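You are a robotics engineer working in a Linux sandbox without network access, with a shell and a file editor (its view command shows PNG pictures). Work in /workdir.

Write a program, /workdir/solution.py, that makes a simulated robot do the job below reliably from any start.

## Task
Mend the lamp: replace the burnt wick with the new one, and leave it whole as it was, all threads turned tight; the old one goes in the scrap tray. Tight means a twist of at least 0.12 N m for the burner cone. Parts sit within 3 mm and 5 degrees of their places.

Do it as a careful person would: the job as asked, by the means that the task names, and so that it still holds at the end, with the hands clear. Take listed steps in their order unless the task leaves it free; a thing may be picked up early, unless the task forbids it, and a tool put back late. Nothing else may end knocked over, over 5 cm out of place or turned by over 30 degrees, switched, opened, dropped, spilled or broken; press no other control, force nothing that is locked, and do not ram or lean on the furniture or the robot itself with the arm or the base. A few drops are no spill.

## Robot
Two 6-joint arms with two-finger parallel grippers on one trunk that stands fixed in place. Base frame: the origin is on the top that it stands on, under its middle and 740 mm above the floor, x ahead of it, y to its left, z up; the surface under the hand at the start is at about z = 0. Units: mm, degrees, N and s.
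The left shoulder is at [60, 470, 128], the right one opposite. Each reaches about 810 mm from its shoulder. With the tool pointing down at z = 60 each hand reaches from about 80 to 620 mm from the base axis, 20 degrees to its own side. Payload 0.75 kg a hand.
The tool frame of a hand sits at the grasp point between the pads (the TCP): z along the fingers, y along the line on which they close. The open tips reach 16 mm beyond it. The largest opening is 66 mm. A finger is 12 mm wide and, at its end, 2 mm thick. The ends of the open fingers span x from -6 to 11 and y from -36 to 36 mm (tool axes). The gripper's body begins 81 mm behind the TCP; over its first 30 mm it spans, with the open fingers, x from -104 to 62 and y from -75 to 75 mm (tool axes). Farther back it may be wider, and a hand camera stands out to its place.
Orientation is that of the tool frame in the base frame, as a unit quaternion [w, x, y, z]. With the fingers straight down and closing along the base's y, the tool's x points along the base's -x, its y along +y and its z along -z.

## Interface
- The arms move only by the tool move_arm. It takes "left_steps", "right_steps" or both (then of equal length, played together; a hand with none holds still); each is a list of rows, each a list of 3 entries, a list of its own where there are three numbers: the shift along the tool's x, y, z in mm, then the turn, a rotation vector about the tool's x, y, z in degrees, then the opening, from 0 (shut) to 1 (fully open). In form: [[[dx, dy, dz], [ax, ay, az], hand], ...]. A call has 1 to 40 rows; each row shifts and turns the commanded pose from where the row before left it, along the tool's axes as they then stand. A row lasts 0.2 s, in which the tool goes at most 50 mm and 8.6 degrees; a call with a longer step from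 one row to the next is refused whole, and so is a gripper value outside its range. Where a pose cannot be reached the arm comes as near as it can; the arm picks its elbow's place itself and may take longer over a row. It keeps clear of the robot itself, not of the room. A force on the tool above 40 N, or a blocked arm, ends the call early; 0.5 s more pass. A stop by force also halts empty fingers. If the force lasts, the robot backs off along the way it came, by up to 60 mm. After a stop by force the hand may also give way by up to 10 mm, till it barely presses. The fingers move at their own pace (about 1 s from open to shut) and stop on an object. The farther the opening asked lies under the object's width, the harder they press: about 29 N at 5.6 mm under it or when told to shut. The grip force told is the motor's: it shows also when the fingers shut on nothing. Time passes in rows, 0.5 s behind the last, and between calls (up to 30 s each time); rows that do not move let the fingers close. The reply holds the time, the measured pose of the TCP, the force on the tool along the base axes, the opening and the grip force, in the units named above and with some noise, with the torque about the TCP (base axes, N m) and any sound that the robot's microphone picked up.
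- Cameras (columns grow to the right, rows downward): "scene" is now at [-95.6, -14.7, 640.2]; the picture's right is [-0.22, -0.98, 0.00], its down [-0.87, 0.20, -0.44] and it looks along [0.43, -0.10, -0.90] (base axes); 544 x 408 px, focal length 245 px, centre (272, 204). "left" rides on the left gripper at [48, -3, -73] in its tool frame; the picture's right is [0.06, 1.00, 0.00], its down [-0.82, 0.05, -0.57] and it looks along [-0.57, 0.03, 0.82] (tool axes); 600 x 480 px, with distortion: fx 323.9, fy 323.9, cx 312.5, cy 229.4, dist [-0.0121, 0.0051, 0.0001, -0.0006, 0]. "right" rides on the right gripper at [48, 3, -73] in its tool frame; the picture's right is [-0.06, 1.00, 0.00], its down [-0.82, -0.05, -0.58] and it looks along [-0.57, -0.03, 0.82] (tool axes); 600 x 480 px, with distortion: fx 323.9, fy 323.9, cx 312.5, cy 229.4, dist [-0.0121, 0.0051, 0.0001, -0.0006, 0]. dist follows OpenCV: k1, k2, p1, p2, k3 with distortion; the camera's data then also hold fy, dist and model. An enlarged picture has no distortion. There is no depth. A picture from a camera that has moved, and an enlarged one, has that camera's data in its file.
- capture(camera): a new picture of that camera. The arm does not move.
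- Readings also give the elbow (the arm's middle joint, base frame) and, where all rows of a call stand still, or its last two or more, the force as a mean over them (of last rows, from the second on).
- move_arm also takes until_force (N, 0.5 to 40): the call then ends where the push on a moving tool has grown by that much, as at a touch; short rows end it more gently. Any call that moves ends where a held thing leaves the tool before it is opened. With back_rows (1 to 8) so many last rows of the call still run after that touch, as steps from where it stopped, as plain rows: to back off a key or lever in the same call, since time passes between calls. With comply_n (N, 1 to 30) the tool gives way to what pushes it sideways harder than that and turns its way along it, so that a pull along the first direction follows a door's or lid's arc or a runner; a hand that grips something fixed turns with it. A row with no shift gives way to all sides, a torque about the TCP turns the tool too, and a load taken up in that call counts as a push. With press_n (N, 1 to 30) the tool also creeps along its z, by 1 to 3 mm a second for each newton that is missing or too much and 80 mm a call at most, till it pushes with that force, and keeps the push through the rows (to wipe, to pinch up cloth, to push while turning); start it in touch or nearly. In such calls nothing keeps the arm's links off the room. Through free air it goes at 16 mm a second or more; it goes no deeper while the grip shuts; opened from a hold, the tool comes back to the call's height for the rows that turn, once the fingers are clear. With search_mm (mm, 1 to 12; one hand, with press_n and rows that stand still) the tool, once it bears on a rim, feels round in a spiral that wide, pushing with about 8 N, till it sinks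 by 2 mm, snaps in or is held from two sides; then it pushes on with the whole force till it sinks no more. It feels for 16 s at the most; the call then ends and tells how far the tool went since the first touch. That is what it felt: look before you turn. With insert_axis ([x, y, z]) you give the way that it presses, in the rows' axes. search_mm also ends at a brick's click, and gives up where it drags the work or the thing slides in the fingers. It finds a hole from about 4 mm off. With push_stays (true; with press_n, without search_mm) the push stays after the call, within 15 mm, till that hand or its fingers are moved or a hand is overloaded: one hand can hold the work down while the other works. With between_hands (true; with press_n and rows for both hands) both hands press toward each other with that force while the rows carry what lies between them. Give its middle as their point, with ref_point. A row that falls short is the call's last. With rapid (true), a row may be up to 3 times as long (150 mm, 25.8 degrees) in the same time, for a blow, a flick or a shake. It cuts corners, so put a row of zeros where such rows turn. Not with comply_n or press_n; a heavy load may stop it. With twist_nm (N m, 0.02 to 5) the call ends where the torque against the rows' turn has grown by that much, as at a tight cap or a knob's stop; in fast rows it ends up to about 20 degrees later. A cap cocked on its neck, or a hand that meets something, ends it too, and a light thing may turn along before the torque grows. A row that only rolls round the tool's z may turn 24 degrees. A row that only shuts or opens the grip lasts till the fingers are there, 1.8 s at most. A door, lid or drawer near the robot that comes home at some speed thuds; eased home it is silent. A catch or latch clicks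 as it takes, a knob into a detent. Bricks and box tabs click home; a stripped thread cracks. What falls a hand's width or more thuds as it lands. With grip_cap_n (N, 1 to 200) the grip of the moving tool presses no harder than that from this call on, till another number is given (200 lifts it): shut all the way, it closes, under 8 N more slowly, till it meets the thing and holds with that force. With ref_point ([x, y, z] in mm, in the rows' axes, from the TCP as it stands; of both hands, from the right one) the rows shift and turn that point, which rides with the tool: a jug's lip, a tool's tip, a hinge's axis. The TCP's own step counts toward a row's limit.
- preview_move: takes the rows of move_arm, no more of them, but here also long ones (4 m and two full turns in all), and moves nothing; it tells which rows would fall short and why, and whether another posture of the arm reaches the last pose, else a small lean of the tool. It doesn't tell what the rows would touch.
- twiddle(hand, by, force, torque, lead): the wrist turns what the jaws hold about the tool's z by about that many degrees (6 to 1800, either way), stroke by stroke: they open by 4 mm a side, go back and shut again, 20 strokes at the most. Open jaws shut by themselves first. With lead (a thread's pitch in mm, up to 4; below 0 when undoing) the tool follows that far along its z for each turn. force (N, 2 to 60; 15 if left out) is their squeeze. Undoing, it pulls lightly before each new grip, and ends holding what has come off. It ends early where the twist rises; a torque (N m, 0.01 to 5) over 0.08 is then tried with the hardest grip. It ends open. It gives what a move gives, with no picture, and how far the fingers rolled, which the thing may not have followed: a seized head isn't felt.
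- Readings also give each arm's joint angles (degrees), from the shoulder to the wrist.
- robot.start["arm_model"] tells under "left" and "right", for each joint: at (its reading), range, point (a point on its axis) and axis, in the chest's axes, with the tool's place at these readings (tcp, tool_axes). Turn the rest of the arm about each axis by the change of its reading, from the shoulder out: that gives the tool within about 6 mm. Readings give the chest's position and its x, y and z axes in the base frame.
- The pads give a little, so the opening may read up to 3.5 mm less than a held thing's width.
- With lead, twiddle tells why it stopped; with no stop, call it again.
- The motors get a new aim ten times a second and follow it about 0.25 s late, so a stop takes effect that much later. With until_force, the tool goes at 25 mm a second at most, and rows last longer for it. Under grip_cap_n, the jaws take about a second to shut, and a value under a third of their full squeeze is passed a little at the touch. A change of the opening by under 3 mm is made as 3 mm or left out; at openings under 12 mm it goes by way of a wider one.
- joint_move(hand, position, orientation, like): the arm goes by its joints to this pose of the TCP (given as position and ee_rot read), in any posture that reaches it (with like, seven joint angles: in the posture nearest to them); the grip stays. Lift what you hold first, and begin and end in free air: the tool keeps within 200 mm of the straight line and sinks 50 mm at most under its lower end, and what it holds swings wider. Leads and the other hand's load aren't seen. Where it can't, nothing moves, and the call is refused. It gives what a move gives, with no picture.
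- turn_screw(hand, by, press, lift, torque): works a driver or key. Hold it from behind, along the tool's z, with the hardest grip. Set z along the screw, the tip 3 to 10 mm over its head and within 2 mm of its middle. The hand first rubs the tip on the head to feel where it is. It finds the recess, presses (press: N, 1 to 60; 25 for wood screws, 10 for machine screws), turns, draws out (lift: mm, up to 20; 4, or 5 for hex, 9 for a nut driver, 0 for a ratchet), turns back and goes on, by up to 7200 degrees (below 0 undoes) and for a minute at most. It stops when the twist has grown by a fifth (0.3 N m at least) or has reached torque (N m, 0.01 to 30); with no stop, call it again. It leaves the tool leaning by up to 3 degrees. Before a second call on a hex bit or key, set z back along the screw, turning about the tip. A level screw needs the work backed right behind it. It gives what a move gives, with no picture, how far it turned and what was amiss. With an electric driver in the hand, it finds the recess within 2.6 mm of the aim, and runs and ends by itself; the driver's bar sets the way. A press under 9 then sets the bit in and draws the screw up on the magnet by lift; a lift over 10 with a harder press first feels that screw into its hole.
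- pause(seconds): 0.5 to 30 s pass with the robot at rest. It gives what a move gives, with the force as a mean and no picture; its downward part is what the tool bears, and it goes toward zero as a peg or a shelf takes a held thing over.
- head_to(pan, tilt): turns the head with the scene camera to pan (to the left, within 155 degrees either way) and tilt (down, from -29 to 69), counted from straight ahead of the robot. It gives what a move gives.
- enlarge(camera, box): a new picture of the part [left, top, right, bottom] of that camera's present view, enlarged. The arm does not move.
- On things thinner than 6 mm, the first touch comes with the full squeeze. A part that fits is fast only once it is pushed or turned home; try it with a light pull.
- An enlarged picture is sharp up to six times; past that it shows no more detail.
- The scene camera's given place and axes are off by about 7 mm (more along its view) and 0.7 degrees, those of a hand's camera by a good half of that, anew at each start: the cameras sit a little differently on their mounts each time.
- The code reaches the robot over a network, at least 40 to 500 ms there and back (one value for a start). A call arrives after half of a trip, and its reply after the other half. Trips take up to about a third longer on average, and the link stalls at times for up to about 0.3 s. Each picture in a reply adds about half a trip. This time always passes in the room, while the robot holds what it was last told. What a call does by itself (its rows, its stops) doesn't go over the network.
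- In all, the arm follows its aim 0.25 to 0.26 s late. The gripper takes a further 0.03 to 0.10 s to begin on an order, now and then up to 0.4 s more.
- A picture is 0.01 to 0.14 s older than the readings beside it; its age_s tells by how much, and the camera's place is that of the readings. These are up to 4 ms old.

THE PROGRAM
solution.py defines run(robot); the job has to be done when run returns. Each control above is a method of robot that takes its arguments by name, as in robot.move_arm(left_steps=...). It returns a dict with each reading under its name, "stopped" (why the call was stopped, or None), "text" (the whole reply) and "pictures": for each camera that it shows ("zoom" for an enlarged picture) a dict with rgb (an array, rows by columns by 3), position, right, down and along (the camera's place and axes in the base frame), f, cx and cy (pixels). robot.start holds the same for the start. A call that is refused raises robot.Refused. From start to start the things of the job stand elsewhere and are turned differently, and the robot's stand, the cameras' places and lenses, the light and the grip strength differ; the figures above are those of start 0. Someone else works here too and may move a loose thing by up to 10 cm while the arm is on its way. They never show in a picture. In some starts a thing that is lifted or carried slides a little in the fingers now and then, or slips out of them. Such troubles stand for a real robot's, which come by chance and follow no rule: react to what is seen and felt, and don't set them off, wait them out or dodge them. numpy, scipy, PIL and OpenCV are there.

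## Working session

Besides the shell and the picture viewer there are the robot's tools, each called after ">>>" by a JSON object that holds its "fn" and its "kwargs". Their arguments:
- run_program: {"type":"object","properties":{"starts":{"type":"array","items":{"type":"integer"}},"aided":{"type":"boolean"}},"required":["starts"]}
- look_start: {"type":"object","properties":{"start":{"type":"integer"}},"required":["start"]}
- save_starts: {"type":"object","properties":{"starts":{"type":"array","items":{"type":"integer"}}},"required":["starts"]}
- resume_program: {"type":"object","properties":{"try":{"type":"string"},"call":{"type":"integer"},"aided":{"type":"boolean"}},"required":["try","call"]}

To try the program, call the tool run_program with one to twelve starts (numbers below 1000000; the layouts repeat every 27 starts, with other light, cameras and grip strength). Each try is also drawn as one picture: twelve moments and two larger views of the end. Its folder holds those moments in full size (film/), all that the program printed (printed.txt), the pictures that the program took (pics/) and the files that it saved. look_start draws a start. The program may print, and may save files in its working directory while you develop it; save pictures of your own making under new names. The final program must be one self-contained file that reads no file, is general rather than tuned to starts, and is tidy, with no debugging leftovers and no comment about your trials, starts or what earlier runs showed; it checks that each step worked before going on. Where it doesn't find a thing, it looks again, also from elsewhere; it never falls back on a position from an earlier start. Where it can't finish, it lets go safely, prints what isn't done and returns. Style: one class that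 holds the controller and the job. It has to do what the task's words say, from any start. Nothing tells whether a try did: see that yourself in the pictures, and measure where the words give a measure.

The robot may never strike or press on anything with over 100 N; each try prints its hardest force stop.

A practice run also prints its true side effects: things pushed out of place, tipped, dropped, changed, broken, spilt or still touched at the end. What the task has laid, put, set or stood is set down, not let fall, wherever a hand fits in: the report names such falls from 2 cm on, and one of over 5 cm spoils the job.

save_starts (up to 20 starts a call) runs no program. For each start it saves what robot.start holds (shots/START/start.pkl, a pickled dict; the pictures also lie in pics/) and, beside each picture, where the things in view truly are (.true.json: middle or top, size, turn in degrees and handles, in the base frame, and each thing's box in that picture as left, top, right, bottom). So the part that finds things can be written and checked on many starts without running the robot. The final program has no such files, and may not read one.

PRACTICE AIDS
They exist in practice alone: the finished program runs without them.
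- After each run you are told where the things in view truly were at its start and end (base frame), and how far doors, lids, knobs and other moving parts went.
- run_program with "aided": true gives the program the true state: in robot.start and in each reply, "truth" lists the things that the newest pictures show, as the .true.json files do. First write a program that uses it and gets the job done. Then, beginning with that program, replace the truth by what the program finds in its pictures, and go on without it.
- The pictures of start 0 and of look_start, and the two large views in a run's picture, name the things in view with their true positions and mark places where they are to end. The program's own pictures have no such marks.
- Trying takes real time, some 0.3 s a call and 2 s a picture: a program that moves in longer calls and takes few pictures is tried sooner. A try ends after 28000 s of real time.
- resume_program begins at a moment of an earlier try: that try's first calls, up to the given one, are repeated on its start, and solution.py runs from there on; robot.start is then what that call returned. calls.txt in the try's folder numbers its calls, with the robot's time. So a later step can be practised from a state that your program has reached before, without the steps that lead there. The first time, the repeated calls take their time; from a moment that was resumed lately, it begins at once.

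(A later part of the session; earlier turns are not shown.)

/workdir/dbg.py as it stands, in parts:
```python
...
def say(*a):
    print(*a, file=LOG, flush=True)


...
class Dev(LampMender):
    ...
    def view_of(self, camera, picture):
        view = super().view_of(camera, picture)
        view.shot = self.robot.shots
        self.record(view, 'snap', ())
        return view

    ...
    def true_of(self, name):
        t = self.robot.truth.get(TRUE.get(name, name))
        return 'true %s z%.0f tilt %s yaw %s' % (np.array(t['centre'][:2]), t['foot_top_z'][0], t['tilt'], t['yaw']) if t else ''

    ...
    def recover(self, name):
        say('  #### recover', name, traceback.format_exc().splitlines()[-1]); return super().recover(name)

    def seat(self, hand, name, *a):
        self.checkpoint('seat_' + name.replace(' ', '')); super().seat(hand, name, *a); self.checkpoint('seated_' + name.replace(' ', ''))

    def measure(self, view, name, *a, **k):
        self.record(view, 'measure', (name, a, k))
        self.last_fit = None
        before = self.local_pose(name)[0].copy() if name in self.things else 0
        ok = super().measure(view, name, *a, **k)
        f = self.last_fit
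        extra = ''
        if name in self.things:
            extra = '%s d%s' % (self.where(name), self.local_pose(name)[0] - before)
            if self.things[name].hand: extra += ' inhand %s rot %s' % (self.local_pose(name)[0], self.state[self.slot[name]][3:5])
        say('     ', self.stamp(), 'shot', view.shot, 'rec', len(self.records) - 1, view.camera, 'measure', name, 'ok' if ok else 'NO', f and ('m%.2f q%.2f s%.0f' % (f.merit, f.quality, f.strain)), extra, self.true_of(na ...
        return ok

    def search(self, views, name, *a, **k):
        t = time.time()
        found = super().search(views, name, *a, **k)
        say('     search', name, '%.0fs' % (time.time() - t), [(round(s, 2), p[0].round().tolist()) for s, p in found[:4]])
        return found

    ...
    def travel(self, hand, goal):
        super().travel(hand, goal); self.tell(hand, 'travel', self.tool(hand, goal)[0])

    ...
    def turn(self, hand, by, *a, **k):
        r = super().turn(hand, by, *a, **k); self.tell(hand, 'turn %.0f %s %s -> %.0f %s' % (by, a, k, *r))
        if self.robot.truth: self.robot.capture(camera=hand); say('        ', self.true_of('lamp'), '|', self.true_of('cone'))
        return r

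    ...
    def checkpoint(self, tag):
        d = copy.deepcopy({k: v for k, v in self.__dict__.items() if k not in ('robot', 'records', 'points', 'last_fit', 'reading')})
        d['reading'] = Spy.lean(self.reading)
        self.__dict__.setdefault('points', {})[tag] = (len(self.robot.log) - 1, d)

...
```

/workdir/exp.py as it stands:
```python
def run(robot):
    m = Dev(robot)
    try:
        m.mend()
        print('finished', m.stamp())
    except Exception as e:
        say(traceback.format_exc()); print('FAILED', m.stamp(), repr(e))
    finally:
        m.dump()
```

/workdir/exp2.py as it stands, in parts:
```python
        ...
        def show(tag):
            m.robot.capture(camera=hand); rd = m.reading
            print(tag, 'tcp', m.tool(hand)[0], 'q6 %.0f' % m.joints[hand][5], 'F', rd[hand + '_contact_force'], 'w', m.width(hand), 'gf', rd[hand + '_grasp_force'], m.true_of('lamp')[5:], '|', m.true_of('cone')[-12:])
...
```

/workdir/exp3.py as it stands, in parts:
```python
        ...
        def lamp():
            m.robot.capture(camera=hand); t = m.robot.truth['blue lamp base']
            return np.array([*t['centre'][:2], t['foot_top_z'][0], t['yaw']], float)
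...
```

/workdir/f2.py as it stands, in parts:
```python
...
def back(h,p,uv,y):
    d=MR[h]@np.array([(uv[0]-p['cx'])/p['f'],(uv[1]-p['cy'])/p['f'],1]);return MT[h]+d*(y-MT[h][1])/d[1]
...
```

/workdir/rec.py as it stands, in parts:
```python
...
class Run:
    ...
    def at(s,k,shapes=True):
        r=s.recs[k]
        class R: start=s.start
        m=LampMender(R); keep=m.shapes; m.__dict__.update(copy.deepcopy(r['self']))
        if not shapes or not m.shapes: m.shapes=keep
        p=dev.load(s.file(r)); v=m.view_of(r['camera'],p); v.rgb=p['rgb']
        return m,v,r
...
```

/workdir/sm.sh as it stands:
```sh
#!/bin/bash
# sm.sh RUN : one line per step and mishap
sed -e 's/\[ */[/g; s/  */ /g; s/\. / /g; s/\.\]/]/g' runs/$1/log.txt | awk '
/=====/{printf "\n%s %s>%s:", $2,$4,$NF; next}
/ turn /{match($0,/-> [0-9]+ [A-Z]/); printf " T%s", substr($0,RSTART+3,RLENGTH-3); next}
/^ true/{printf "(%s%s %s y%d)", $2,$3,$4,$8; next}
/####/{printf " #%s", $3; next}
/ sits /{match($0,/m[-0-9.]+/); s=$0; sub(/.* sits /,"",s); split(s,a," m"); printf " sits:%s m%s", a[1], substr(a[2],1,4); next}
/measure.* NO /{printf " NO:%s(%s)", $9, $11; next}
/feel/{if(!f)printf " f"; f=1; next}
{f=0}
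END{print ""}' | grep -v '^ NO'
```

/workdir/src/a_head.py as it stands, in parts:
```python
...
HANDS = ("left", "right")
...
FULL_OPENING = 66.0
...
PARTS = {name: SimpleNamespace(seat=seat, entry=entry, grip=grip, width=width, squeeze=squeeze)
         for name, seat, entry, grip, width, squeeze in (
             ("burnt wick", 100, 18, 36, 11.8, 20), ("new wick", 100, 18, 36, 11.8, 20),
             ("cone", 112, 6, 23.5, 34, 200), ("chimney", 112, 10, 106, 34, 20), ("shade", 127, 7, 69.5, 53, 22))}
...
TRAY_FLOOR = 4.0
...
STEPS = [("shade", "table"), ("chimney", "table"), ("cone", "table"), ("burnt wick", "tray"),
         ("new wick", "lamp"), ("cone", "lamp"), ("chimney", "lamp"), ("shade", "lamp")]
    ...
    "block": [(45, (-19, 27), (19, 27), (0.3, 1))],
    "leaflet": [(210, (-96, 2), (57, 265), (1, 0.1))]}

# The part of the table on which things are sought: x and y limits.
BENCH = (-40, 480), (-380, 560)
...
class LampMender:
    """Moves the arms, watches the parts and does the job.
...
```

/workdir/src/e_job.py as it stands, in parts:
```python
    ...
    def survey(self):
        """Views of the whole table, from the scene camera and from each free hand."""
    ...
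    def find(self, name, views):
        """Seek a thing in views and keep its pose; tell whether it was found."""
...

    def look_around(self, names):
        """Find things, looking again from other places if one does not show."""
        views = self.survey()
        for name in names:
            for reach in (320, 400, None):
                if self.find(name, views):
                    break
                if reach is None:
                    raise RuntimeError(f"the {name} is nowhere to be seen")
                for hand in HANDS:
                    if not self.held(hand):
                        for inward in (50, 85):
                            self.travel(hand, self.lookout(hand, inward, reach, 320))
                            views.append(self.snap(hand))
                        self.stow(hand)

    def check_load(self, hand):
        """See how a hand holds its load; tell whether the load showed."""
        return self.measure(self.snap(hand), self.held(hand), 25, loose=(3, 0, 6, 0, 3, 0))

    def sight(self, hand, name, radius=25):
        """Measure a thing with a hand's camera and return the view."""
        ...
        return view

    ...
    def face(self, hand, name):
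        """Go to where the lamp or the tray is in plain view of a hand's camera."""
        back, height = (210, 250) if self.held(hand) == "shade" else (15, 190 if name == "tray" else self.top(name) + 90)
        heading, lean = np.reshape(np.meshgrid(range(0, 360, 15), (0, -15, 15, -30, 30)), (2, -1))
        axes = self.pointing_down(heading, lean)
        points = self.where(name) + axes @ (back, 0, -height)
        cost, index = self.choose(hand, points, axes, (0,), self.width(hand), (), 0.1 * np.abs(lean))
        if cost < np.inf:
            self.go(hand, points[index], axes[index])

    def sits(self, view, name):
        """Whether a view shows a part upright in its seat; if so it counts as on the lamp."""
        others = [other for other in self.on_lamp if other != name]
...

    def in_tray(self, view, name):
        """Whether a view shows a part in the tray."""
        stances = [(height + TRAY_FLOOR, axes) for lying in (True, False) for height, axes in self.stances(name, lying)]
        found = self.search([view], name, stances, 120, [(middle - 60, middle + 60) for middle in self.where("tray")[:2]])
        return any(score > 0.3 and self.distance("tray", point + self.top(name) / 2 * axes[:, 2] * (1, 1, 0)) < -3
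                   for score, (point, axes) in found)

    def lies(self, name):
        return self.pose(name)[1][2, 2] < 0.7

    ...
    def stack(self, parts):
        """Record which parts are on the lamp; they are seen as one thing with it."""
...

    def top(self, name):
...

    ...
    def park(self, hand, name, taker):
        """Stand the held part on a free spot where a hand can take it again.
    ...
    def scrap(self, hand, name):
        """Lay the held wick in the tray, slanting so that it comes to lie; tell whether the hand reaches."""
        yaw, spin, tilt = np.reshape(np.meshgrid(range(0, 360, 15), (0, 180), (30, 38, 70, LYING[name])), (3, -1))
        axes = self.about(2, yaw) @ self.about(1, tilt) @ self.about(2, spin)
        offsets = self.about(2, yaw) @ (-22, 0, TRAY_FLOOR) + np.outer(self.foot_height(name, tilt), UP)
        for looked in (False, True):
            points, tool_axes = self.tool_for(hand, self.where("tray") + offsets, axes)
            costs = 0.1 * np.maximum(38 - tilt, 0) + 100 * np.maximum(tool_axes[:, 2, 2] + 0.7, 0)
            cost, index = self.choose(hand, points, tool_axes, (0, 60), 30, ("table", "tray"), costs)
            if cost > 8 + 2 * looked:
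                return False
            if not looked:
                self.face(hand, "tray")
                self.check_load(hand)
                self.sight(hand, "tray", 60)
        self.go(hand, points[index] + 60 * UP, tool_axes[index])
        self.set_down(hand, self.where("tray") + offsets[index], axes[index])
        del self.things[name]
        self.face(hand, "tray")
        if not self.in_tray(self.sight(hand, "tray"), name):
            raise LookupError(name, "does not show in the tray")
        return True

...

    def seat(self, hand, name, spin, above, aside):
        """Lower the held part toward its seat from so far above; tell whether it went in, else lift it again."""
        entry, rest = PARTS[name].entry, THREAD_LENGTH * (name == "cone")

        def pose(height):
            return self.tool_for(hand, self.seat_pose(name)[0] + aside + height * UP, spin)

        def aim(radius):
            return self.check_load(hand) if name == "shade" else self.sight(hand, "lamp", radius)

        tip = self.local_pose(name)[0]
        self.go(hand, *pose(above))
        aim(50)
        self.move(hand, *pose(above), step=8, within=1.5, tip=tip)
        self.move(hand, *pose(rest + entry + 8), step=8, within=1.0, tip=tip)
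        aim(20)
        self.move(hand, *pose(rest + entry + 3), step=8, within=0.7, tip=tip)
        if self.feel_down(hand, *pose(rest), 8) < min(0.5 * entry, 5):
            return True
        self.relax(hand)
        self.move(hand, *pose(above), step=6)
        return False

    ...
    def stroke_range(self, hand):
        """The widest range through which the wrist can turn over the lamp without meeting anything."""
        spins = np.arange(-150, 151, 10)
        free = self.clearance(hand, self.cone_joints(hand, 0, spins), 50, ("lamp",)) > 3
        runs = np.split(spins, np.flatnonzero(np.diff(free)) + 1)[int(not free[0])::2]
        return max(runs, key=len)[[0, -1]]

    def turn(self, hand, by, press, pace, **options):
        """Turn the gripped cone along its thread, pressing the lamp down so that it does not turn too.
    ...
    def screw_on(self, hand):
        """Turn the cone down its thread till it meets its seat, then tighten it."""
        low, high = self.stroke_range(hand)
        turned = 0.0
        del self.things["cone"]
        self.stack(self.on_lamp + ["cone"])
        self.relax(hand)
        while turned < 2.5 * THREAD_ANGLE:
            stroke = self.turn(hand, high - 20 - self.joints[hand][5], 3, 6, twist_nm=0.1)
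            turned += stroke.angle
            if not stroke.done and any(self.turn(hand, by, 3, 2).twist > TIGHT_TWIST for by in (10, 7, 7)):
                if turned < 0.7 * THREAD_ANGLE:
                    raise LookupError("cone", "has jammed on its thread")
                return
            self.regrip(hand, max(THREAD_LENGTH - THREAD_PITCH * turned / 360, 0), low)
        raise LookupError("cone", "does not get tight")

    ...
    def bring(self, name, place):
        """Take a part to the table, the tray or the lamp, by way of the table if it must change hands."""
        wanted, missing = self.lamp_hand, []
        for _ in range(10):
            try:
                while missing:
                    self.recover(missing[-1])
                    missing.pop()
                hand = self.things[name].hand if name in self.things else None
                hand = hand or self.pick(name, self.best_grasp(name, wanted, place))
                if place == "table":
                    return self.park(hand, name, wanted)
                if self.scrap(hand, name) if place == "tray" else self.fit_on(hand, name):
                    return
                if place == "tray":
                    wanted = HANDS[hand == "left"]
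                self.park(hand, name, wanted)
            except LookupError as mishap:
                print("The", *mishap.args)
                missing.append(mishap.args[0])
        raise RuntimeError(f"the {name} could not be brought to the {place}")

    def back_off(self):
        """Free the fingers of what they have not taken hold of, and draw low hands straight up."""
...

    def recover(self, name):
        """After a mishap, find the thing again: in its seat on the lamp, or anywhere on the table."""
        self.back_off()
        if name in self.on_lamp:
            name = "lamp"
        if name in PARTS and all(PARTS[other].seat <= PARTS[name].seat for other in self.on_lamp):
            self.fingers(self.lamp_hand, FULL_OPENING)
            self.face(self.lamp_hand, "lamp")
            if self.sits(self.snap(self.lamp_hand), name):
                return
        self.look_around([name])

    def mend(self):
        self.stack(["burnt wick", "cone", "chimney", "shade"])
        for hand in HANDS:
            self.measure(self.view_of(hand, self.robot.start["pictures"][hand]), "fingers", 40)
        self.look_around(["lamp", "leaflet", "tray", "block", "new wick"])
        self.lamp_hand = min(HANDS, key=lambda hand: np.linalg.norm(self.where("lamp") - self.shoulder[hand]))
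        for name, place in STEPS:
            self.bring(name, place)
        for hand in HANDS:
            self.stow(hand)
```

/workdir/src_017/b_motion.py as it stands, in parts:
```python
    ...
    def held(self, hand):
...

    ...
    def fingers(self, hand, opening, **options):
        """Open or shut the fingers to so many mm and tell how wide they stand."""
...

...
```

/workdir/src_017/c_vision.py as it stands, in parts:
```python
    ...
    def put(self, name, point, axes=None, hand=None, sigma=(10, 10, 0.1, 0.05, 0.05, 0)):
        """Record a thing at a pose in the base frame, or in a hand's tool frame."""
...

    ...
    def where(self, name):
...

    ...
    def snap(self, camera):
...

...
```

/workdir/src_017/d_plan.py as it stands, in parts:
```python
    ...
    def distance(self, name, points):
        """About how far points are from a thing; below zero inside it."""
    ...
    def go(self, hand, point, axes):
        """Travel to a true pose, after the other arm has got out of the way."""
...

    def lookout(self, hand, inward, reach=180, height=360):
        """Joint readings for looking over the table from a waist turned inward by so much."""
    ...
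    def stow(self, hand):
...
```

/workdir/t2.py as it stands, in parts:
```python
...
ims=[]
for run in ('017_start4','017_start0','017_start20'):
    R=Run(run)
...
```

```bash
cd /workdir && python3 - <<'E'
def cut(s,a,b): return s[s.index(a):s.index(b)] if b else s[s.index(a):]
s=open('src/e_job.py').read()
s=s.replace('self.turn(hand, high - 20 - self.joints[hand][5], 3, 6, twist_nm=0.1)','self.turn(hand, max(high - 20 - self.joints[hand][5], 10), 3, 6, twist_nm=0.1)')
s=s.replace('''        return max(runs, key=len)[[0, -1]]''','''        if not runs:
            raise RuntimeError("there is no room to turn the cone")
        return max(runs, key=len)[[0, -1]]''')
s=s.replace(cut(s,'    def look_around(self','    def check_load(self'),'''    def look_around(self, names):
        """Find things, looking again from other places if one does not show."""
        views, reaches = self.survey(), [400, 320]
        for name in names:
            while not self.find(name, views):
                if not reaches:
                    if name in BYSTANDERS:
                        break
                    raise RuntimeError(f"the {name} is nowhere to be seen")
                reach = reaches.pop()
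                for hand in HANDS:
                    if not self.held(hand):
                        for inward in (50, 85):
                            self.travel(hand, self.lookout(hand, inward, reach, 320))
                            views.append(self.snap(hand))
                        self.stow(hand)

''')
s=s.replace('''        """Go to where the lamp or the tray is in plain view of a hand's camera."""''','''        """Go to where the lamp or the tray is in plain view of a hand's camera; tell whether the hand reaches."""''')
s=s.replace('''            self.go(hand, points[index], axes[index])

    def sits''','''            self.go(hand, points[index], axes[index])
        return cost < np.inf

    def sits''')
s=s.replace(cut(s,'    def in_tray(self','    def lies(self'),'''    def in_tray(self, hand, name):
        """Whether a hand's camera, brought over the tray, shows a part in it."""
        if not self.face(hand, "tray"):
            return False
        view = self.sight(hand, "tray", 60)
        stances = [(height + TRAY_FLOOR, axes) for lying in (True, False) for height, axes in self.stances(name, lying)]
        found = self.search([view], name, stances, 120, [(middle - 60, middle + 60) for middle in self.where("tray")[:2]])
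        return any(score > 0.3 and self.distance("tray", point + self.top(name) / 2 * axes[:, 2] * (1, 1, 0)) < -3
                   for score, (point, axes) in found)

''')
s=s.replace('''        self.face(hand, "tray")
        if not self.in_tray(self.sight(hand, "tray"), name):''','''        if not self.in_tray(hand, name):''')
s=s.replace('''                    missing.pop()
''','''                    missing.pop()
                if name not in self.things and name not in self.on_lamp:
                    if place == "tray" and any(self.in_tray(hand, name) for hand in HANDS):
                        return
                    self.look_around([name])
''')
s=s.replace(cut(s,'    def recover(self',None),'''    def recover(self, name):
        """After a mishap, find the lamp or the tray again, or see whether a lost part is in its seat."""
        self.back_off()
        if name in self.on_lamp or name not in PARTS:
            return self.look_around(["lamp" if name in PARTS else name])
        self.things.pop(name, None)
        if all(PARTS[other].seat <= PARTS[name].seat for other in self.on_lamp):
            self.fingers(self.lamp_hand, FULL_OPENING)
            self.face(self.lamp_hand, "lamp")
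            self.sits(self.snap(self.lamp_hand), name)

    def prepare(self):
        """Learn how the hands' cameras sit, find everything and choose the hand that works on the lamp."""
        self.stack(["burnt wick", "cone", "chimney", "shade"])
        for hand in HANDS:
            if not self.measure(self.view_of(hand, self.robot.start["pictures"][hand]), "fingers", 40):
                self.travel(hand, self.lookout(hand, 35))
                self.measure(self.snap(hand), "fingers", 40)
        self.look_around(["lamp", "leaflet", "tray", "block", "new wick"])
        self.lamp_hand = min(HANDS, key=lambda hand: np.linalg.norm(self.where("lamp") - self.shoulder[hand]))

    def withdraw(self):
        """Set down what the hands still hold and draw them back."""
        self.back_off()
        for hand in HANDS:
            if self.held(hand):
                self.park(hand, self.held(hand), hand)
        for hand in HANDS:
            self.stow(hand)

    def attempt(self, action, *arguments):
        """Do a piece of the job and tell whether it worked."""
        try:
            action(*arguments)
        except (RuntimeError, LookupError, ValueError, self.robot.Refused) as trouble:
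            print("Trouble:", *trouble.args)
            return False
        return True

    def mend(self):
        """Do the steps in order. Only a burnt wick that is lost on its way to the tray does not stop the rest."""
        undone = list(STEPS)
        for name, place in STEPS if self.attempt(self.prepare) else ():
            if self.attempt(self.bring, name, place):
                undone.remove((name, place))
            elif place != "tray" or name in self.on_lamp or not self.attempt(self.withdraw):
                break
        self.attempt(self.withdraw)
        if undone:
            print("Not done:", ", ".join(f"{name} to the {place}" for name, place in undone))
        else:
            print("The lamp is mended and the burnt wick is in the tray.")
''')
open('src/e_job.py','w').write(s)
s=open('src/a_head.py').read()
s=s.replace('''# The part of the table''','''BYSTANDERS = ("leaflet", "block")  # only to be kept clear of

# The part of the table''').replace('''(1, 0.1))]}

BYSTANDERS''','''(1, 0.1))]}
BYSTANDERS''')
open('src/a_head.py','w').write(s)
open('fin.py','w').write('''def run(robot):
    LampMender(robot).mend()
''')
s=open('dbg.py').read()
s=s.replace(cut(s,'    def in_tray(self','    def recover(self'),'''    def in_tray(self, hand, name):
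        r = super().in_tray(hand, name); say('      in_tray', r, self.true_of(name)); return r

    def attempt(self, action, *a):
        def logged(*a):
            try: action(*a)
            except Exception: say(traceback.format_exc()); raise
        return super().attempt(logged, *a)

''')
s=s.replace(cut(s,'    def seat(self','    def measure(self'),'''    def seat(self, hand, name, *a):
        self.checkpoint('seat_' + name.replace(' ', '')); r = super().seat(hand, name, *a); self.checkpoint('seated_' + name.replace(' ', '')); say('    SEAT', r); return r

''')
s=s.replace("""'turn %.0f %s %s -> %.0f %s' % (by, a, k, *r))""","""'turn %.0f %s -> %.0f %s tw%.2f' % (by, a, r.angle, r.done, r.twist))""")
s=s.replace("say('  #### recover', name, traceback.format_exc().splitlines()[-1])","say('  #### recover', name)")
open('dbg.py','w').write(s)
s=open('sm.sh').read()
s=s.replace('''/ turn /{match($0,/-> [0-9]+ [A-Z]/); printf " T%s", substr($0,RSTART+3,RLENGTH-3); next}''','''/ turn /{match($0,/-> [0-9]+ [A-Z]/); t=substr($0,RSTART+3,RLENGTH-3); match($0,/tw[-0-9.]+/); printf " %s%s", t, (t+0<20? substr($0,RSTART,RLENGTH):""); next}
/SEAT/{printf " %s", ($2=="True"?"IN":"RIM"); next}
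/Error/{printf " [%s]", $0; next}''').replace('''printf "(%s%s %s y%d)", $2,$3,$4,$8''','''printf "(%s,%s y%d)", $2,$3,$8''').replace('/feel/{if(!f)printf " f"; f=1; next}\n','')
open('sm.sh','w').write(s)
E
python3 build.py dbg.py exp.py
cat > t3.py <<'E'
from rec import *
import time
for run in ('017_start2','017_start15','017_start24','017_start1','017_start0'):
    R=Run(run)
    ks=[i for i,r in enumerate(R.recs) if r['what']=='snap' and r['camera']=='scene']
    for k in ks[1:2]:
        sh=R.recs[k]['shot']
        snaps=[i for i,r in enumerate(R.recs) if r['what']=='snap' and sh-5<=r['shot']<=sh]
        views=[R.at(i)[1] for i in snaps]; m,_,r=R.at(k)
        for n in ('chimney','cone','shade'):
            if n in m.things and not m.things[n].hand:
                p=m.where(n); keep=m.things[n]; t=time.time()
                f=m.search(views,n,m.stances(n),120)
                print(run,n,p,[(round(float(s),2),q[0][:2].round().tolist()) for s,q in f[:4]],'%.0fs'%(time.time()-t),flush=True)
                if n=='chimney':
                    f=m.search(views,n,m.stances(n,True),160); print('    lying',[(round(float(s),2),q[0][:2].round().tolist()) for s,q in f[:3]])
                m.put(n,p,keep.axes)
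E
python3 t3.py
```

```text
017_start2 chimney [241.14 241.1    0.01] [(0.74, [238.0, 249.0]), (0.53, [393.0, 281.0]), (0.5, [283.0, 134.0]), (0.5, [248.0, 126.0])] 8s
    lying [(0.74, [26.0, -82.0]), (0.67, [359.0, 280.0]), (0.64, [215.0, 229.0])]
017_start2 shade [279.24 101.21  -0.02] [(1.13, [288.0, 94.0]), (1.12, [277.0, 109.0]), (0.76, [419.0, 297.0]), (0.56, [177.0, 188.0])] 8s
017_start15 chimney [ 17.74 260.97   0.01] [(0.73, [19.0, 261.0]), (0.52, [154.0, 6.0]), (0.52, [230.0, 403.0]), (0.5, [98.0, -169.0])] 7s
    lying [(0.63, [21.0, -64.0]), (0.57, [108.0, -68.0]), (0.56, [160.0, 90.0])]
017_start15 shade [321.23 139.28  -0.  ] [(1.14, [320.0, 146.0]), (0.68, [345.0, 199.0]), (0.56, [78.0, -222.0]), (0.48, [232.0, 398.0])] 7s
017_start24 chimney [139.24 279.13   0.01] [(0.78, [140.0, 280.0]), (0.54, [336.0, 129.0]), (0.54, [341.0, 155.0]), (0.53, [333.0, 174.0])] 8s
    lying [(0.64, [153.0, 299.0]), (0.6, [244.0, 22.0]), (0.58, [322.0, 156.0])]
017_start24 shade [198.53  59.84  -0.02] [(1.16, [203.0, 61.0]), (0.63, [315.0, 111.0]), (0.6, [352.0, 110.0]), (0.53, [336.0, 120.0])] 8s
017_start1 chimney [156.93 301.4    0.01] [(0.72, [157.0, 300.0]), (0.51, [314.0, 88.0]), (0.51, [210.0, -50.0]), (0.51, [365.0, 239.0])] 7s
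    lying [(0.68, [252.0, 395.0]), (0.64, [389.0, 578.0]), (0.63, [246.0, 604.0])]
017_start1 shade [262.31 -40.63  -0.01] [(1.1, [261.0, -42.0]), (0.54, [411.0, 72.0]), (0.51, [321.0, 157.0]), (0.49, [221.0, 127.0])] 9s
017_start0 chimney [378.34 181.58  -0.01] [(0.78, [374.0, 180.0]), (0.77, [382.0, 191.0]), (0.58, [434.0, 660.0]), (0.55, [191.0, 136.0])] 7s
    lying [(0.69, [356.0, 171.0]), (0.67, [308.0, 274.0]), (0.67, [12.0, -62.0])]
017_start0 cone [378.38  59.54  -0.01] [(1.05, [385.0, 71.0]), (1.05, [376.0, 58.0]), (1.05, [392.0, 38.0]), (0.78, [298.0, 244.0])] 6s
017_start0 shade [ 39.13 179.92   0.01] [(1.1, [41.0, 183.0]), (0.59, [336.0, 358.0]), (0.52, [327.0, 385.0]), (0.5, [290.0, 353.0])] 7s
```

>>> {"fn": "run_program", "kwargs": {"starts": [0,1,2,4,15,20,24,3,7,8,10,12], "aided": true}}

```text
start 0: the program ran to its end; ended at 630 s after 392 calls; force stops 0; side effects: none; picture: runs/023_start0/film.png
truly, at the start (base frame, mm): blue lamp base middle [213.0, 139.0, 67.0], turned -74.0 degrees; new wick middle [212.0, -83.0, 26.0], turned 77.0 degrees; glass chimney middle [213.0, 139.0, 175.0], turned -74.0 degrees; lamp shade middle [213.0, 139.0, 165.0], turned -74.0 degrees; scrap tray top [31.0, -156.0, 4.0], turned -64.0 degrees; leaflet middle [300.0, 490.0, 133.0], turned -70.0 degrees
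truly, at the end (base frame, mm): blue lamp base middle [211.0, 143.0, 67.0], turned -75.0 degrees; new wick middle [211.0, 143.0, 126.0], turned 88.0 degrees; glass chimney middle [210.0, 142.0, 175.0], turned -104.0 degrees; lamp shade middle [211.0, 141.0, 165.0], turned -75.0 degrees; burner cone middle [211.0, 143.0, 128.0], turned 93.0 degrees; burnt wick middle [48.0, -150.0, 12.0], turned 21.0 degrees; scrap tray top [31.0, -156.0, 4.0], turned -64.0 degrees; leaflet middle [300.0, 490.0, 133.0], turned -70.0 degrees
The lamp is mended and the burnt wick is in the tray.
finished c392 t630

start 1: the program ran to its end; ended at 688 s after 431 calls; force stops 0; side effects: none; picture: runs/023_start1/film.png
truly, at the start (base frame, mm): blue lamp base middle [57.0, 189.0, 67.0], turned -103.0 degrees; new wick middle [158.0, 69.0, 26.0], turned 9.0 degrees; glass chimney middle [57.0, 189.0, 175.0], turned -103.0 degrees; lamp shade middle [57.0, 189.0, 165.0], turned -103.0 degrees; scrap tray top [231.0, -233.0, 4.0], turned -129.0 degrees; leaflet middle [333.0, 275.0, 133.0], turned -94.0 degrees; scrap tray middle [231.0, -233.0, 11.0], turned -129.0 degrees
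truly, at the end (base frame, mm): blue lamp base middle [45.0, 184.0, 67.0], turned -117.0 degrees; new wick middle [45.0, 184.0, 126.0], turned -21.0 degrees; glass chimney middle [46.0, 184.0, 175.0], turned -106.0 degrees; lamp shade middle [47.0, 183.0, 165.0], turned -87.0 degrees; burner cone middle [45.0, 184.0, 128.0], turned 48.0 degrees; burnt wick middle [233.0, -231.0, 12.0], turned -97.0 degrees; scrap tray top [231.0, -233.0, 4.0], turned -129.0 degrees; leaflet middle [333.0, 275.0, 133.0], turned -94.0 degrees; scrap tray middle [231.0, -233.0, 11.0], turned -129.0 degrees
The lamp is mended and the burnt wick is in the tray.
finished c431 t688

start 2: the program ran to its end; ended at 617 s after 386 calls; force stops 0; side effects: none; picture: runs/023_start2/film.png
truly, at the start (base frame, mm): blue lamp base middle [104.0, 139.0, 67.0], turned -147.0 degrees; new wick middle [262.0, -55.0, 26.0], turned 27.0 degrees; glass chimney middle [104.0, 139.0, 175.0], turned -147.0 degrees; lamp shade middle [104.0, 139.0, 165.0], turned -147.0 degrees; scrap tray top [40.0, -208.0, 4.0], turned -119.0 degrees; leaflet middle [454.0, 420.0, 133.0], turned -97.0 degrees
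truly, at the end (base frame, mm): blue lamp base middle [103.0, 140.0, 67.0], turned -147.0 degrees; new wick middle [104.0, 140.0, 126.0], turned 6.0 degrees; glass chimney middle [103.0, 140.0, 175.0], turned -130.0 degrees; lamp shade middle [105.0, 140.0, 165.0], turned -151.0 degrees; burner cone middle [103.0, 140.0, 128.0], turned 29.0 degrees; burnt wick middle [50.0, -173.0, 12.0], turned 166.0 degrees; scrap tray top [40.0, -208.0, 4.0], turned -119.0 degrees; leaflet middle [454.0, 420.0, 133.0], turned -97.0 degrees; scrap tray middle [40.0, -208.0, 11.0], turned -119.0 degrees
The lamp is mended and the burnt wick is in the tray.
finished c386 t617

start 4: the program ran to its end; ended at 806 s after 438 calls; force stops 0; side effects: none; picture: runs/023_start4/film.png
truly, at the start (base frame, mm): blue lamp base middle [17.0, 138.0, 67.0], turned -91.0 degrees; new wick middle [138.0, -140.0, 8.0], turned -3.0 degrees; glass chimney middle [17.0, 138.0, 175.0], turned -91.0 degrees; lamp shade middle [17.0, 138.0, 165.0], turned -91.0 degrees; burner cone middle [17.0, 138.0, 128.0], turned -91.0 degrees; scrap tray top [195.0, 175.0, 4.0], turned -176.0 degrees; leaflet middle [445.0, 413.0, 133.0], turned -76.0 degrees; scrap tray middle [195.0, 175.0, 11.0], turned -176.0 degrees
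truly, at the end (base frame, mm): blue lamp base middle [14.0, 141.0, 67.0], turned -94.0 degrees; new wick middle [13.0, 141.0, 126.0], turned -95.0 degrees; glass chimney middle [14.0, 141.0, 175.0], turned -142.0 degrees; lamp shade middle [12.0, 141.0, 165.0], turned -81.0 degrees; burner cone middle [14.0, 141.0, 128.0], turned 75.0 degrees; burnt wick middle [196.0, 176.0, 12.0], turned 83.0 degrees; scrap tray top [195.0, 175.0, 4.0], turned -176.0 degrees; leaflet middle [445.0, 413.0, 133.0], turned -76.0 degrees; scrap tray middle [195.0, 175.0, 11.0], turned -176.0 degrees
The lamp is mended and the burnt wick is in the tray.
finished c438 t806

start 15: the program ran to its end; ended at 669 s after 440 calls; force stops 0; side effects: none; picture: runs/023_start15/film.png
truly, at the start (base frame, mm): blue lamp base middle [198.0, 17.0, 67.0], turned -128.0 degrees; new wick middle [114.0, 155.0, 26.0], turned -134.0 degrees; glass chimney middle [198.0, 17.0, 175.0], turned -128.0 degrees; lamp shade middle [198.0, 17.0, 165.0], turned -128.0 degrees; burner cone middle [198.0, 17.0, 128.0], turned -128.0 degrees; burnt wick middle [198.0, 17.0, 126.0], turned -128.0 degrees; scrap tray top [64.0, -216.0, 4.0], turned -72.0 degrees; scrap tray middle [64.0, -216.0, 11.0], turned -72.0 degrees
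truly, at the end (base frame, mm): blue lamp base middle [194.0, 24.0, 67.0], turned -129.0 degrees; new wick middle [194.0, 24.0, 126.0], turned -63.0 degrees; glass chimney middle [193.0, 24.0, 175.0], turned 102.0 degrees; lamp shade middle [195.0, 25.0, 165.0], turned -93.0 degrees; burner cone middle [194.0, 24.0, 128.0], turned 53.0 degrees; burnt wick middle [66.0, -192.0, 12.0], turned 174.0 degrees; scrap tray top [64.0, -217.0, 4.0], turned -72.0 degrees; leaflet middle [323.0, 488.0, 133.0], turned -110.0 degrees; scrap tray middle [64.0, -217.0, 11.0], turned -72.0 degrees
The lamp is mended and the burnt wick is in the tray.
finished c440 t669

start 20: the program ran to its end; ended at 904 s after 482 calls; force stops 0; side effects: none; picture: runs/023_start20/film.png
truly, at the start (base frame, mm): blue lamp base middle [188.0, -4.0, 67.0], turned -59.0 degrees; new wick middle [173.0, 135.0, 26.0], turned -91.0 degrees; glass chimney middle [188.0, -4.0, 175.0], turned -59.0 degrees; lamp shade middle [188.0, -4.0, 165.0], turned -59.0 degrees; scrap tray top [122.0, -192.0, 4.0], turned -82.0 degrees; scrap tray middle [122.0, -192.0, 11.0], turned -82.0 degrees
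truly, at the end (base frame, mm): blue lamp base middle [185.0, -7.0, 67.0], turned -60.0 degrees; new wick middle [186.0, -7.0, 126.0], turned -89.0 degrees; glass chimney middle [186.0, -7.0, 175.0], turned -54.0 degrees; lamp shade middle [187.0, -8.0, 165.0], turned -55.0 degrees; burnt wick middle [118.0, -192.0, 12.0], turned 83.0 degrees; scrap tray top [122.0, -192.0, 4.0], turned -82.0 degrees; leaflet middle [331.0, 515.0, 133.0], turned -87.0 degrees; scrap tray middle [122.0, -192.0, 11.0], turned -82.0 degrees
The lamp is mended and the burnt wick is in the tray.
finished c482 t904

start 24: the program ran to its end; ended at 712 s after 424 calls; force stops 0; side effects: none; picture: runs/023_start24/film.png
truly, at the start (base frame, mm): blue lamp base middle [56.0, 138.0, 67.0], turned -108.0 degrees; new wick middle [111.0, -9.0, 26.0], turned -105.0 degrees; glass chimney middle [56.0, 138.0, 175.0], turned -108.0 degrees; lamp shade middle [56.0, 138.0, 165.0], turned -108.0 degrees; burner cone middle [56.0, 138.0, 128.0], turned -108.0 degrees; scrap tray top [220.0, -111.0, 4.0], turned -104.0 degrees; leaflet middle [327.0, 295.0, 133.0], turned -71.0 degrees
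truly, at the end (base frame, mm): blue lamp base middle [58.0, 145.0, 67.0], turned -110.0 degrees; new wick middle [58.0, 145.0, 126.0], turned 144.0 degrees; glass chimney middle [59.0, 146.0, 175.0], turned -93.0 degrees; lamp shade middle [58.0, 146.0, 165.0], turned -108.0 degrees; burner cone middle [58.0, 145.0, 128.0], turned 53.0 degrees; burnt wick middle [215.0, -81.0, 12.0], turned 164.0 degrees; scrap tray top [220.0, -111.0, 4.0], turned -104.0 degrees; leaflet middle [327.0, 295.0, 133.0], turned -71.0 degrees
The lamp is mended and the burnt wick is in the tray.
finished c424 t712

start 3: the program ran to its end; ended at 785 s after 417 calls; force stops 0; side effects: none; picture: runs/023_start3/film.png
truly, at the start (base frame, mm): blue lamp base middle [160.0, 154.0, 67.0], turned -29.0 degrees; new wick middle [121.0, -37.0, 26.0], turned 77.0 degrees; glass chimney middle [160.0, 154.0, 175.0], turned -29.0 degrees; lamp shade middle [160.0, 154.0, 165.0], turned -29.0 degrees; scrap tray top [195.0, -222.0, 4.0], turned -101.0 degrees; leaflet middle [457.0, 319.0, 133.0], turned -102.0 degrees; scrap tray middle [195.0, -222.0, 11.0], turned -101.0 degrees
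truly, at the end (base frame, mm): blue lamp base middle [157.0, 165.0, 67.0], turned -31.0 degrees; new wick middle [156.0, 165.0, 126.0], turned 98.0 degrees; glass chimney middle [157.0, 165.0, 175.0], turned -21.0 degrees; lamp shade middle [158.0, 166.0, 165.0], turned -25.0 degrees; burner cone middle [157.0, 165.0, 128.0], turned 143.0 degrees; burnt wick middle [186.0, -193.0, 12.0], turned 23.0 degrees; scrap tray top [195.0, -222.0, 4.0], turned -101.0 degrees; leaflet middle [457.0, 319.0, 133.0], turned -102.0 degrees; scrap tray middle [195.0, -222.0, 11.0], turned -101.0 degrees
The chimney has slipped out of the fingers
The lamp is mended and the burnt wick is in the tray.
finished c417 t785

start 7: the program ran to its end; ended at 679 s after 401 calls; force stops 0; side effects: none; picture: runs/023_start7/film.png
truly, at the start (base frame, mm): blue lamp base middle [75.0, 218.0, 67.0], turned -164.0 degrees; new wick middle [106.0, 54.0, 26.0], turned 117.0 degrees; glass chimney middle [75.0, 218.0, 175.0], turned -164.0 degrees; lamp shade middle [75.0, 218.0, 165.0], turned -164.0 degrees; scrap tray top [128.0, -160.0, 4.0], turned 84.0 degrees; leaflet middle [373.0, 464.0, 133.0], turned -102.0 degrees
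truly, at the end (base frame, mm): blue lamp base middle [75.0, 224.0, 67.0], turned -164.0 degrees; new wick middle [75.0, 224.0, 126.0], turned 97.0 degrees; glass chimney middle [76.0, 224.0, 175.0], turned -170.0 degrees; lamp shade middle [76.0, 224.0, 165.0], turned -168.0 degrees; burner cone middle [75.0, 224.0, 128.0], turned 22.0 degrees; burnt wick middle [113.0, -136.0, 12.0], turned -150.0 degrees; scrap tray top [128.0, -160.0, 4.0], turned 84.0 degrees; leaflet middle [373.0, 464.0, 133.0], turned -102.0 degrees; scrap tray middle [128.0, -160.0, 11.0], turned 84.0 degrees
The lamp is mended and the burnt wick is in the tray.
finished c401 t679

start 8: the program ran to its end; ended at 667 s after 392 calls; force stops 0; side effects: none; picture: runs/023_start8/film.png
truly, at the start (base frame, mm): blue lamp base middle [26.0, 134.0, 67.0], turned -72.0 degrees; new wick middle [127.0, 142.0, 26.0], turned -42.0 degrees; glass chimney middle [26.0, 134.0, 175.0], turned -72.0 degrees; lamp shade middle [26.0, 134.0, 165.0], turned -72.0 degrees; scrap tray top [201.0, -198.0, 4.0], turned -75.0 degrees; leaflet middle [332.0, 429.0, 133.0], turned -94.0 degrees; scrap tray middle [201.0, -198.0, 11.0], turned -75.0 degrees
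truly, at the end (base frame, mm): blue lamp base middle [25.0, 136.0, 67.0], turned -73.0 degrees; new wick middle [25.0, 135.0, 126.0], turned -108.0 degrees; glass chimney middle [25.0, 135.0, 175.0], turned -73.0 degrees; lamp shade middle [24.0, 135.0, 165.0], turned -54.0 degrees; burner cone middle [25.0, 136.0, 128.0], turned 82.0 degrees; burnt wick middle [199.0, -184.0, 12.0], turned -180.0 degrees; scrap tray top [201.0, -198.0, 4.0], turned -75.0 degrees; leaflet middle [332.0, 429.0, 133.0], turned -94.0 degrees; scrap tray middle [201.0, -198.0, 11.0], turned -75.0 degrees
The lamp is mended and the burnt wick is in the tray.
finished c392 t667

start 10: the program ran to its end; ended at 686 s after 421 calls; force stops 0; side effects: none; picture: runs/023_start10/film.png
truly, at the start (base frame, mm): blue lamp base middle [201.0, 113.0, 67.0], turned -17.0 degrees; new wick middle [240.0, -69.0, 26.0], turned 114.0 degrees; glass chimney middle [201.0, 113.0, 175.0], turned -17.0 degrees; lamp shade middle [201.0, 113.0, 165.0], turned -17.0 degrees; scrap tray top [166.0, -267.0, 4.0], turned -58.0 degrees; leaflet middle [463.0, 361.0, 133.0], turned -91.0 degrees; scrap tray middle [166.0, -267.0, 11.0], turned -58.0 degrees
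truly, at the end (base frame, mm): blue lamp base middle [180.0, 119.0, 67.0], turned -21.0 degrees; new wick middle [180.0, 119.0, 126.0], turned 106.0 degrees; glass chimney middle [180.0, 119.0, 175.0], turned -12.0 degrees; lamp shade middle [181.0, 120.0, 165.0], turned -12.0 degrees; burner cone middle [180.0, 119.0, 128.0], turned 140.0 degrees; burnt wick middle [165.0, -268.0, 12.0], turned -82.0 degrees; scrap tray top [166.0, -268.0, 4.0], turned -58.0 degrees; leaflet middle [463.0, 361.0, 133.0], turned -91.0 degrees; scrap tray middle [166.0, -268.0, 11.0], turned -58.0 degrees
The lamp is mended and the burnt wick is in the tray.
finished c421 t686

start 12: the program ran to its end; ended at 727 s after 416 calls; force stops 0; side effects: none; picture: runs/023_start12/film.png
truly, at the start (base frame, mm): blue lamp base middle [116.0, 199.0, 67.0], turned -34.0 degrees; new wick middle [271.0, 16.0, 26.0], turned 176.0 degrees; glass chimney middle [116.0, 199.0, 175.0], turned -34.0 degrees; lamp shade middle [116.0, 199.0, 165.0], turned -34.0 degrees; scrap tray top [59.0, -206.0, 4.0], turned -67.0 degrees; leaflet middle [333.0, 273.0, 133.0], turned -93.0 degrees
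truly, at the end (base frame, mm): blue lamp base middle [101.0, 198.0, 67.0], turned -72.0 degrees; new wick middle [102.0, 198.0, 126.0], turned -155.0 degrees; glass chimney middle [101.0, 197.0, 175.0], turned -51.0 degrees; lamp shade middle [99.0, 198.0, 165.0], turned -36.0 degrees; burner cone middle [101.0, 198.0, 128.0], turned 93.0 degrees; burnt wick middle [58.0, -186.0, 12.0], turned 7.0 degrees; scrap tray top [59.0, -207.0, 4.0], turned -67.0 degrees; leaflet middle [333.0, 273.0, 133.0], turned -93.0 degrees; scrap tray middle [59.0, -207.0, 11.0], turned -67.0 degrees
The shade is not where it was
The lamp is mended and the burnt wick is in the tray.
finished c416 t727
```

```bash
cd /workdir; cp -r src src_023; for s in 0 1 2 3 4 7 8 10 12 15 20 24; do echo "--$s"; ./sm.sh 023_start$s | grep -v ':$' | sed 's/sits:[a-z ]*True //; s/\[//g; s/\]//g; s/ *$//' | tr '\n' '|' | sed 's/c[0-9]* //g'; echo; done
```

```text
--0
cone>table: 40 T(212,140 y-74) 260 T(212,140 y-74) 300 T(212,140 y-74) 210 T(212,140 y-74)|new>lamp: IN m0.41|cone>lamp: IN 273 T(212,141 y-74) 279 T(212,142 y-75)  164 F(211,143 y-75) 8 Ttw0.34(211,143 y-75) m0.45|chimney>lamp: IN m0.44|shade>lamp: IN m0.69|
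--1
cone>table: 40 T(57,189 y-103) 261 T(57,189 y-103) 300 T(57,189 y-103) 209 T(57,189 y-103)|new>lamp: IN m0.44|cone>lamp: IN 280 T(50,187 y-117) 280 T(45,182 y-118)  188 F(45,184 y-117) 9 Ttw0.18(45,184 y-117) 6 Ttw0.22(45,184 y-117) m0.50|chimney>lamp: IN m0.49|shade>lamp: IN m0.76|
--2
cone>table: 40 T(104,139 y-147) 259 T(104,139 y-147) 300 T(104,139 y-147) 211 T(104,139 y-147)|new>lamp: IN m0.42|cone>lamp: IN 282 T(104,140 y-147) 280 T(103,140 y-147)  152 F(103,140 y-147) 8 Ttw0.29(103,140 y-147) m0.51|chimney>lamp: IN m0.51|shade>lamp: IN m0.77|
--3
cone>table: 40 T(160,155 y-29) 260 T(160,155 y-29) 300 T(160,155 y-29) 211 T(159,154 y-29)|new>lamp: IN m0.46|cone>lamp: IN 279 T(157,159 y-31) 279 T(157,164 y-31)  170 F(157,165 y-31) 8 Ttw0.23(157,165 y-31) m0.49|chimney>lamp:  #chimney sits:chimney False m0.08 NO:chimney(m0.43) NO:chimney(m0.44) NO:chimney(m0.26) NO:chimney(m0.29) IN m0.49|shade>lamp: IN m0.73|
--4
cone>table: 40 T(17,138 y-91) 259 T(17,138 y-91) 299 T(17,138 y-90) 212 T(17,138 y-90)|new>lamp: IN m0.37|cone>lamp: IN 279 T(16,140 y-91) 280 T(15,140 y-93)  158 F(14,141 y-94) 7 Ttw0.26(14,141 y-94) m0.44|chimney>lamp: IN m0.49|shade>lamp: IN m0.72|
--7
cone>table: 39 T(75,218 y-164) 260 T(75,218 y-164) 299 T(75,218 y-164) 212 T(76,219 y-164)|new>lamp: IN m0.36|cone>lamp: IN 280 T(75,220 y-164) 280 T(75,223 y-165)  167 F(75,224 y-165) 9 Ttw0.03(75,224 y-164) 5 Ttw0.19(75,224 y-164) 5 Ttw0.23(75,224 y-164) m0.40|chimney>lamp: IN m0.43|shade>lamp: IN m0.71|
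--8
cone>table: 39 T(26,135 y-72) 261 T(26,135 y-72) 299 T(26,135 y-72) 211 T(26,135 y-72)|new>lamp: IN m0.42|cone>lamp: IN 274 T(25,135 y-73) 280 T(25,136 y-73)  170 F(25,136 y-73) 8 Ttw0.24(25,136 y-73) m0.53|chimney>lamp: IN m0.53|shade>lamp: IN m0.76|
--10
cone>table: 39 T(201,113 y-17) 260 T(201,113 y-17) 300 T(187,116 y-14) 211 T(188,116 y-14)|new>lamp: IN m0.46|cone>lamp: IN 281 T(184,116 y-18) 279 T(184,117 y-18)  170 F(180,119 y-22) 8 Ttw0.23(180,119 y-21) m0.50|chimney>lamp: IN m0.48|shade>lamp: IN m0.75|
--12
cone>table: 40 T(116,199 y-34) 260 T(116,199 y-34) 300 T(116,199 y-34) 211 T(116,199 y-34)|new>lamp: IN m0.47|cone>lamp: IN 275 T(102,199 y-72) 279 T(101,197 y-72)  196 F(101,197 y-72) 8 Ttw0.27(101,198 y-72) m0.56|chimney>lamp: IN m0.48|shade>lamp: NO:shade(m0.00) #shade sits:shade False m0.19 IN m0.78|
--15
cone>table: 40 T(198,17 y-128) 261 T(198,17 y-128) 300 T(197,18 y-128) 210 T(197,18 y-128)|new>lamp: IN m0.46|cone>lamp: IN 273 T(194,20 y-129) 280 T(194,22 y-129)  156 F(194,24 y-129) 8 Ttw0.32(194,24 y-129) m0.51|chimney>lamp: RIM IN m0.47|shade>lamp: IN m0.74|
--20
cone>table: 40 T(187,-5 y-59) 260 T(187,-5 y-59) 299 T(187,-5 y-59) 211 T(187,-5 y-59)|new>lamp: IN m0.49|cone>lamp: RIM IN 277 T(186,-6 y-61) 280 T(186,-7 y-61)  153 F(186,-7 y-61) 8 Ttw0.23(185,-7 y-60) m0.53|chimney>lamp: RIM RIM IN m0.53|shade>lamp: IN m0.72|
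--24
cone>table: 40 T(56,138 y-108) 259 T(56,138 y-108) 299 T(59,140 y-103) 212 T(60,141 y-102)|new>lamp: IN m0.53|cone>lamp: IN 280 T(60,142 y-103) 279 T(60,142 y-104)  176 F(58,145 y-107) 7 Ttw0.37(58,146 y-110) m0.56|chimney>lamp: RIM RIM IN m0.54|shade>lamp: IN m0.79|
```

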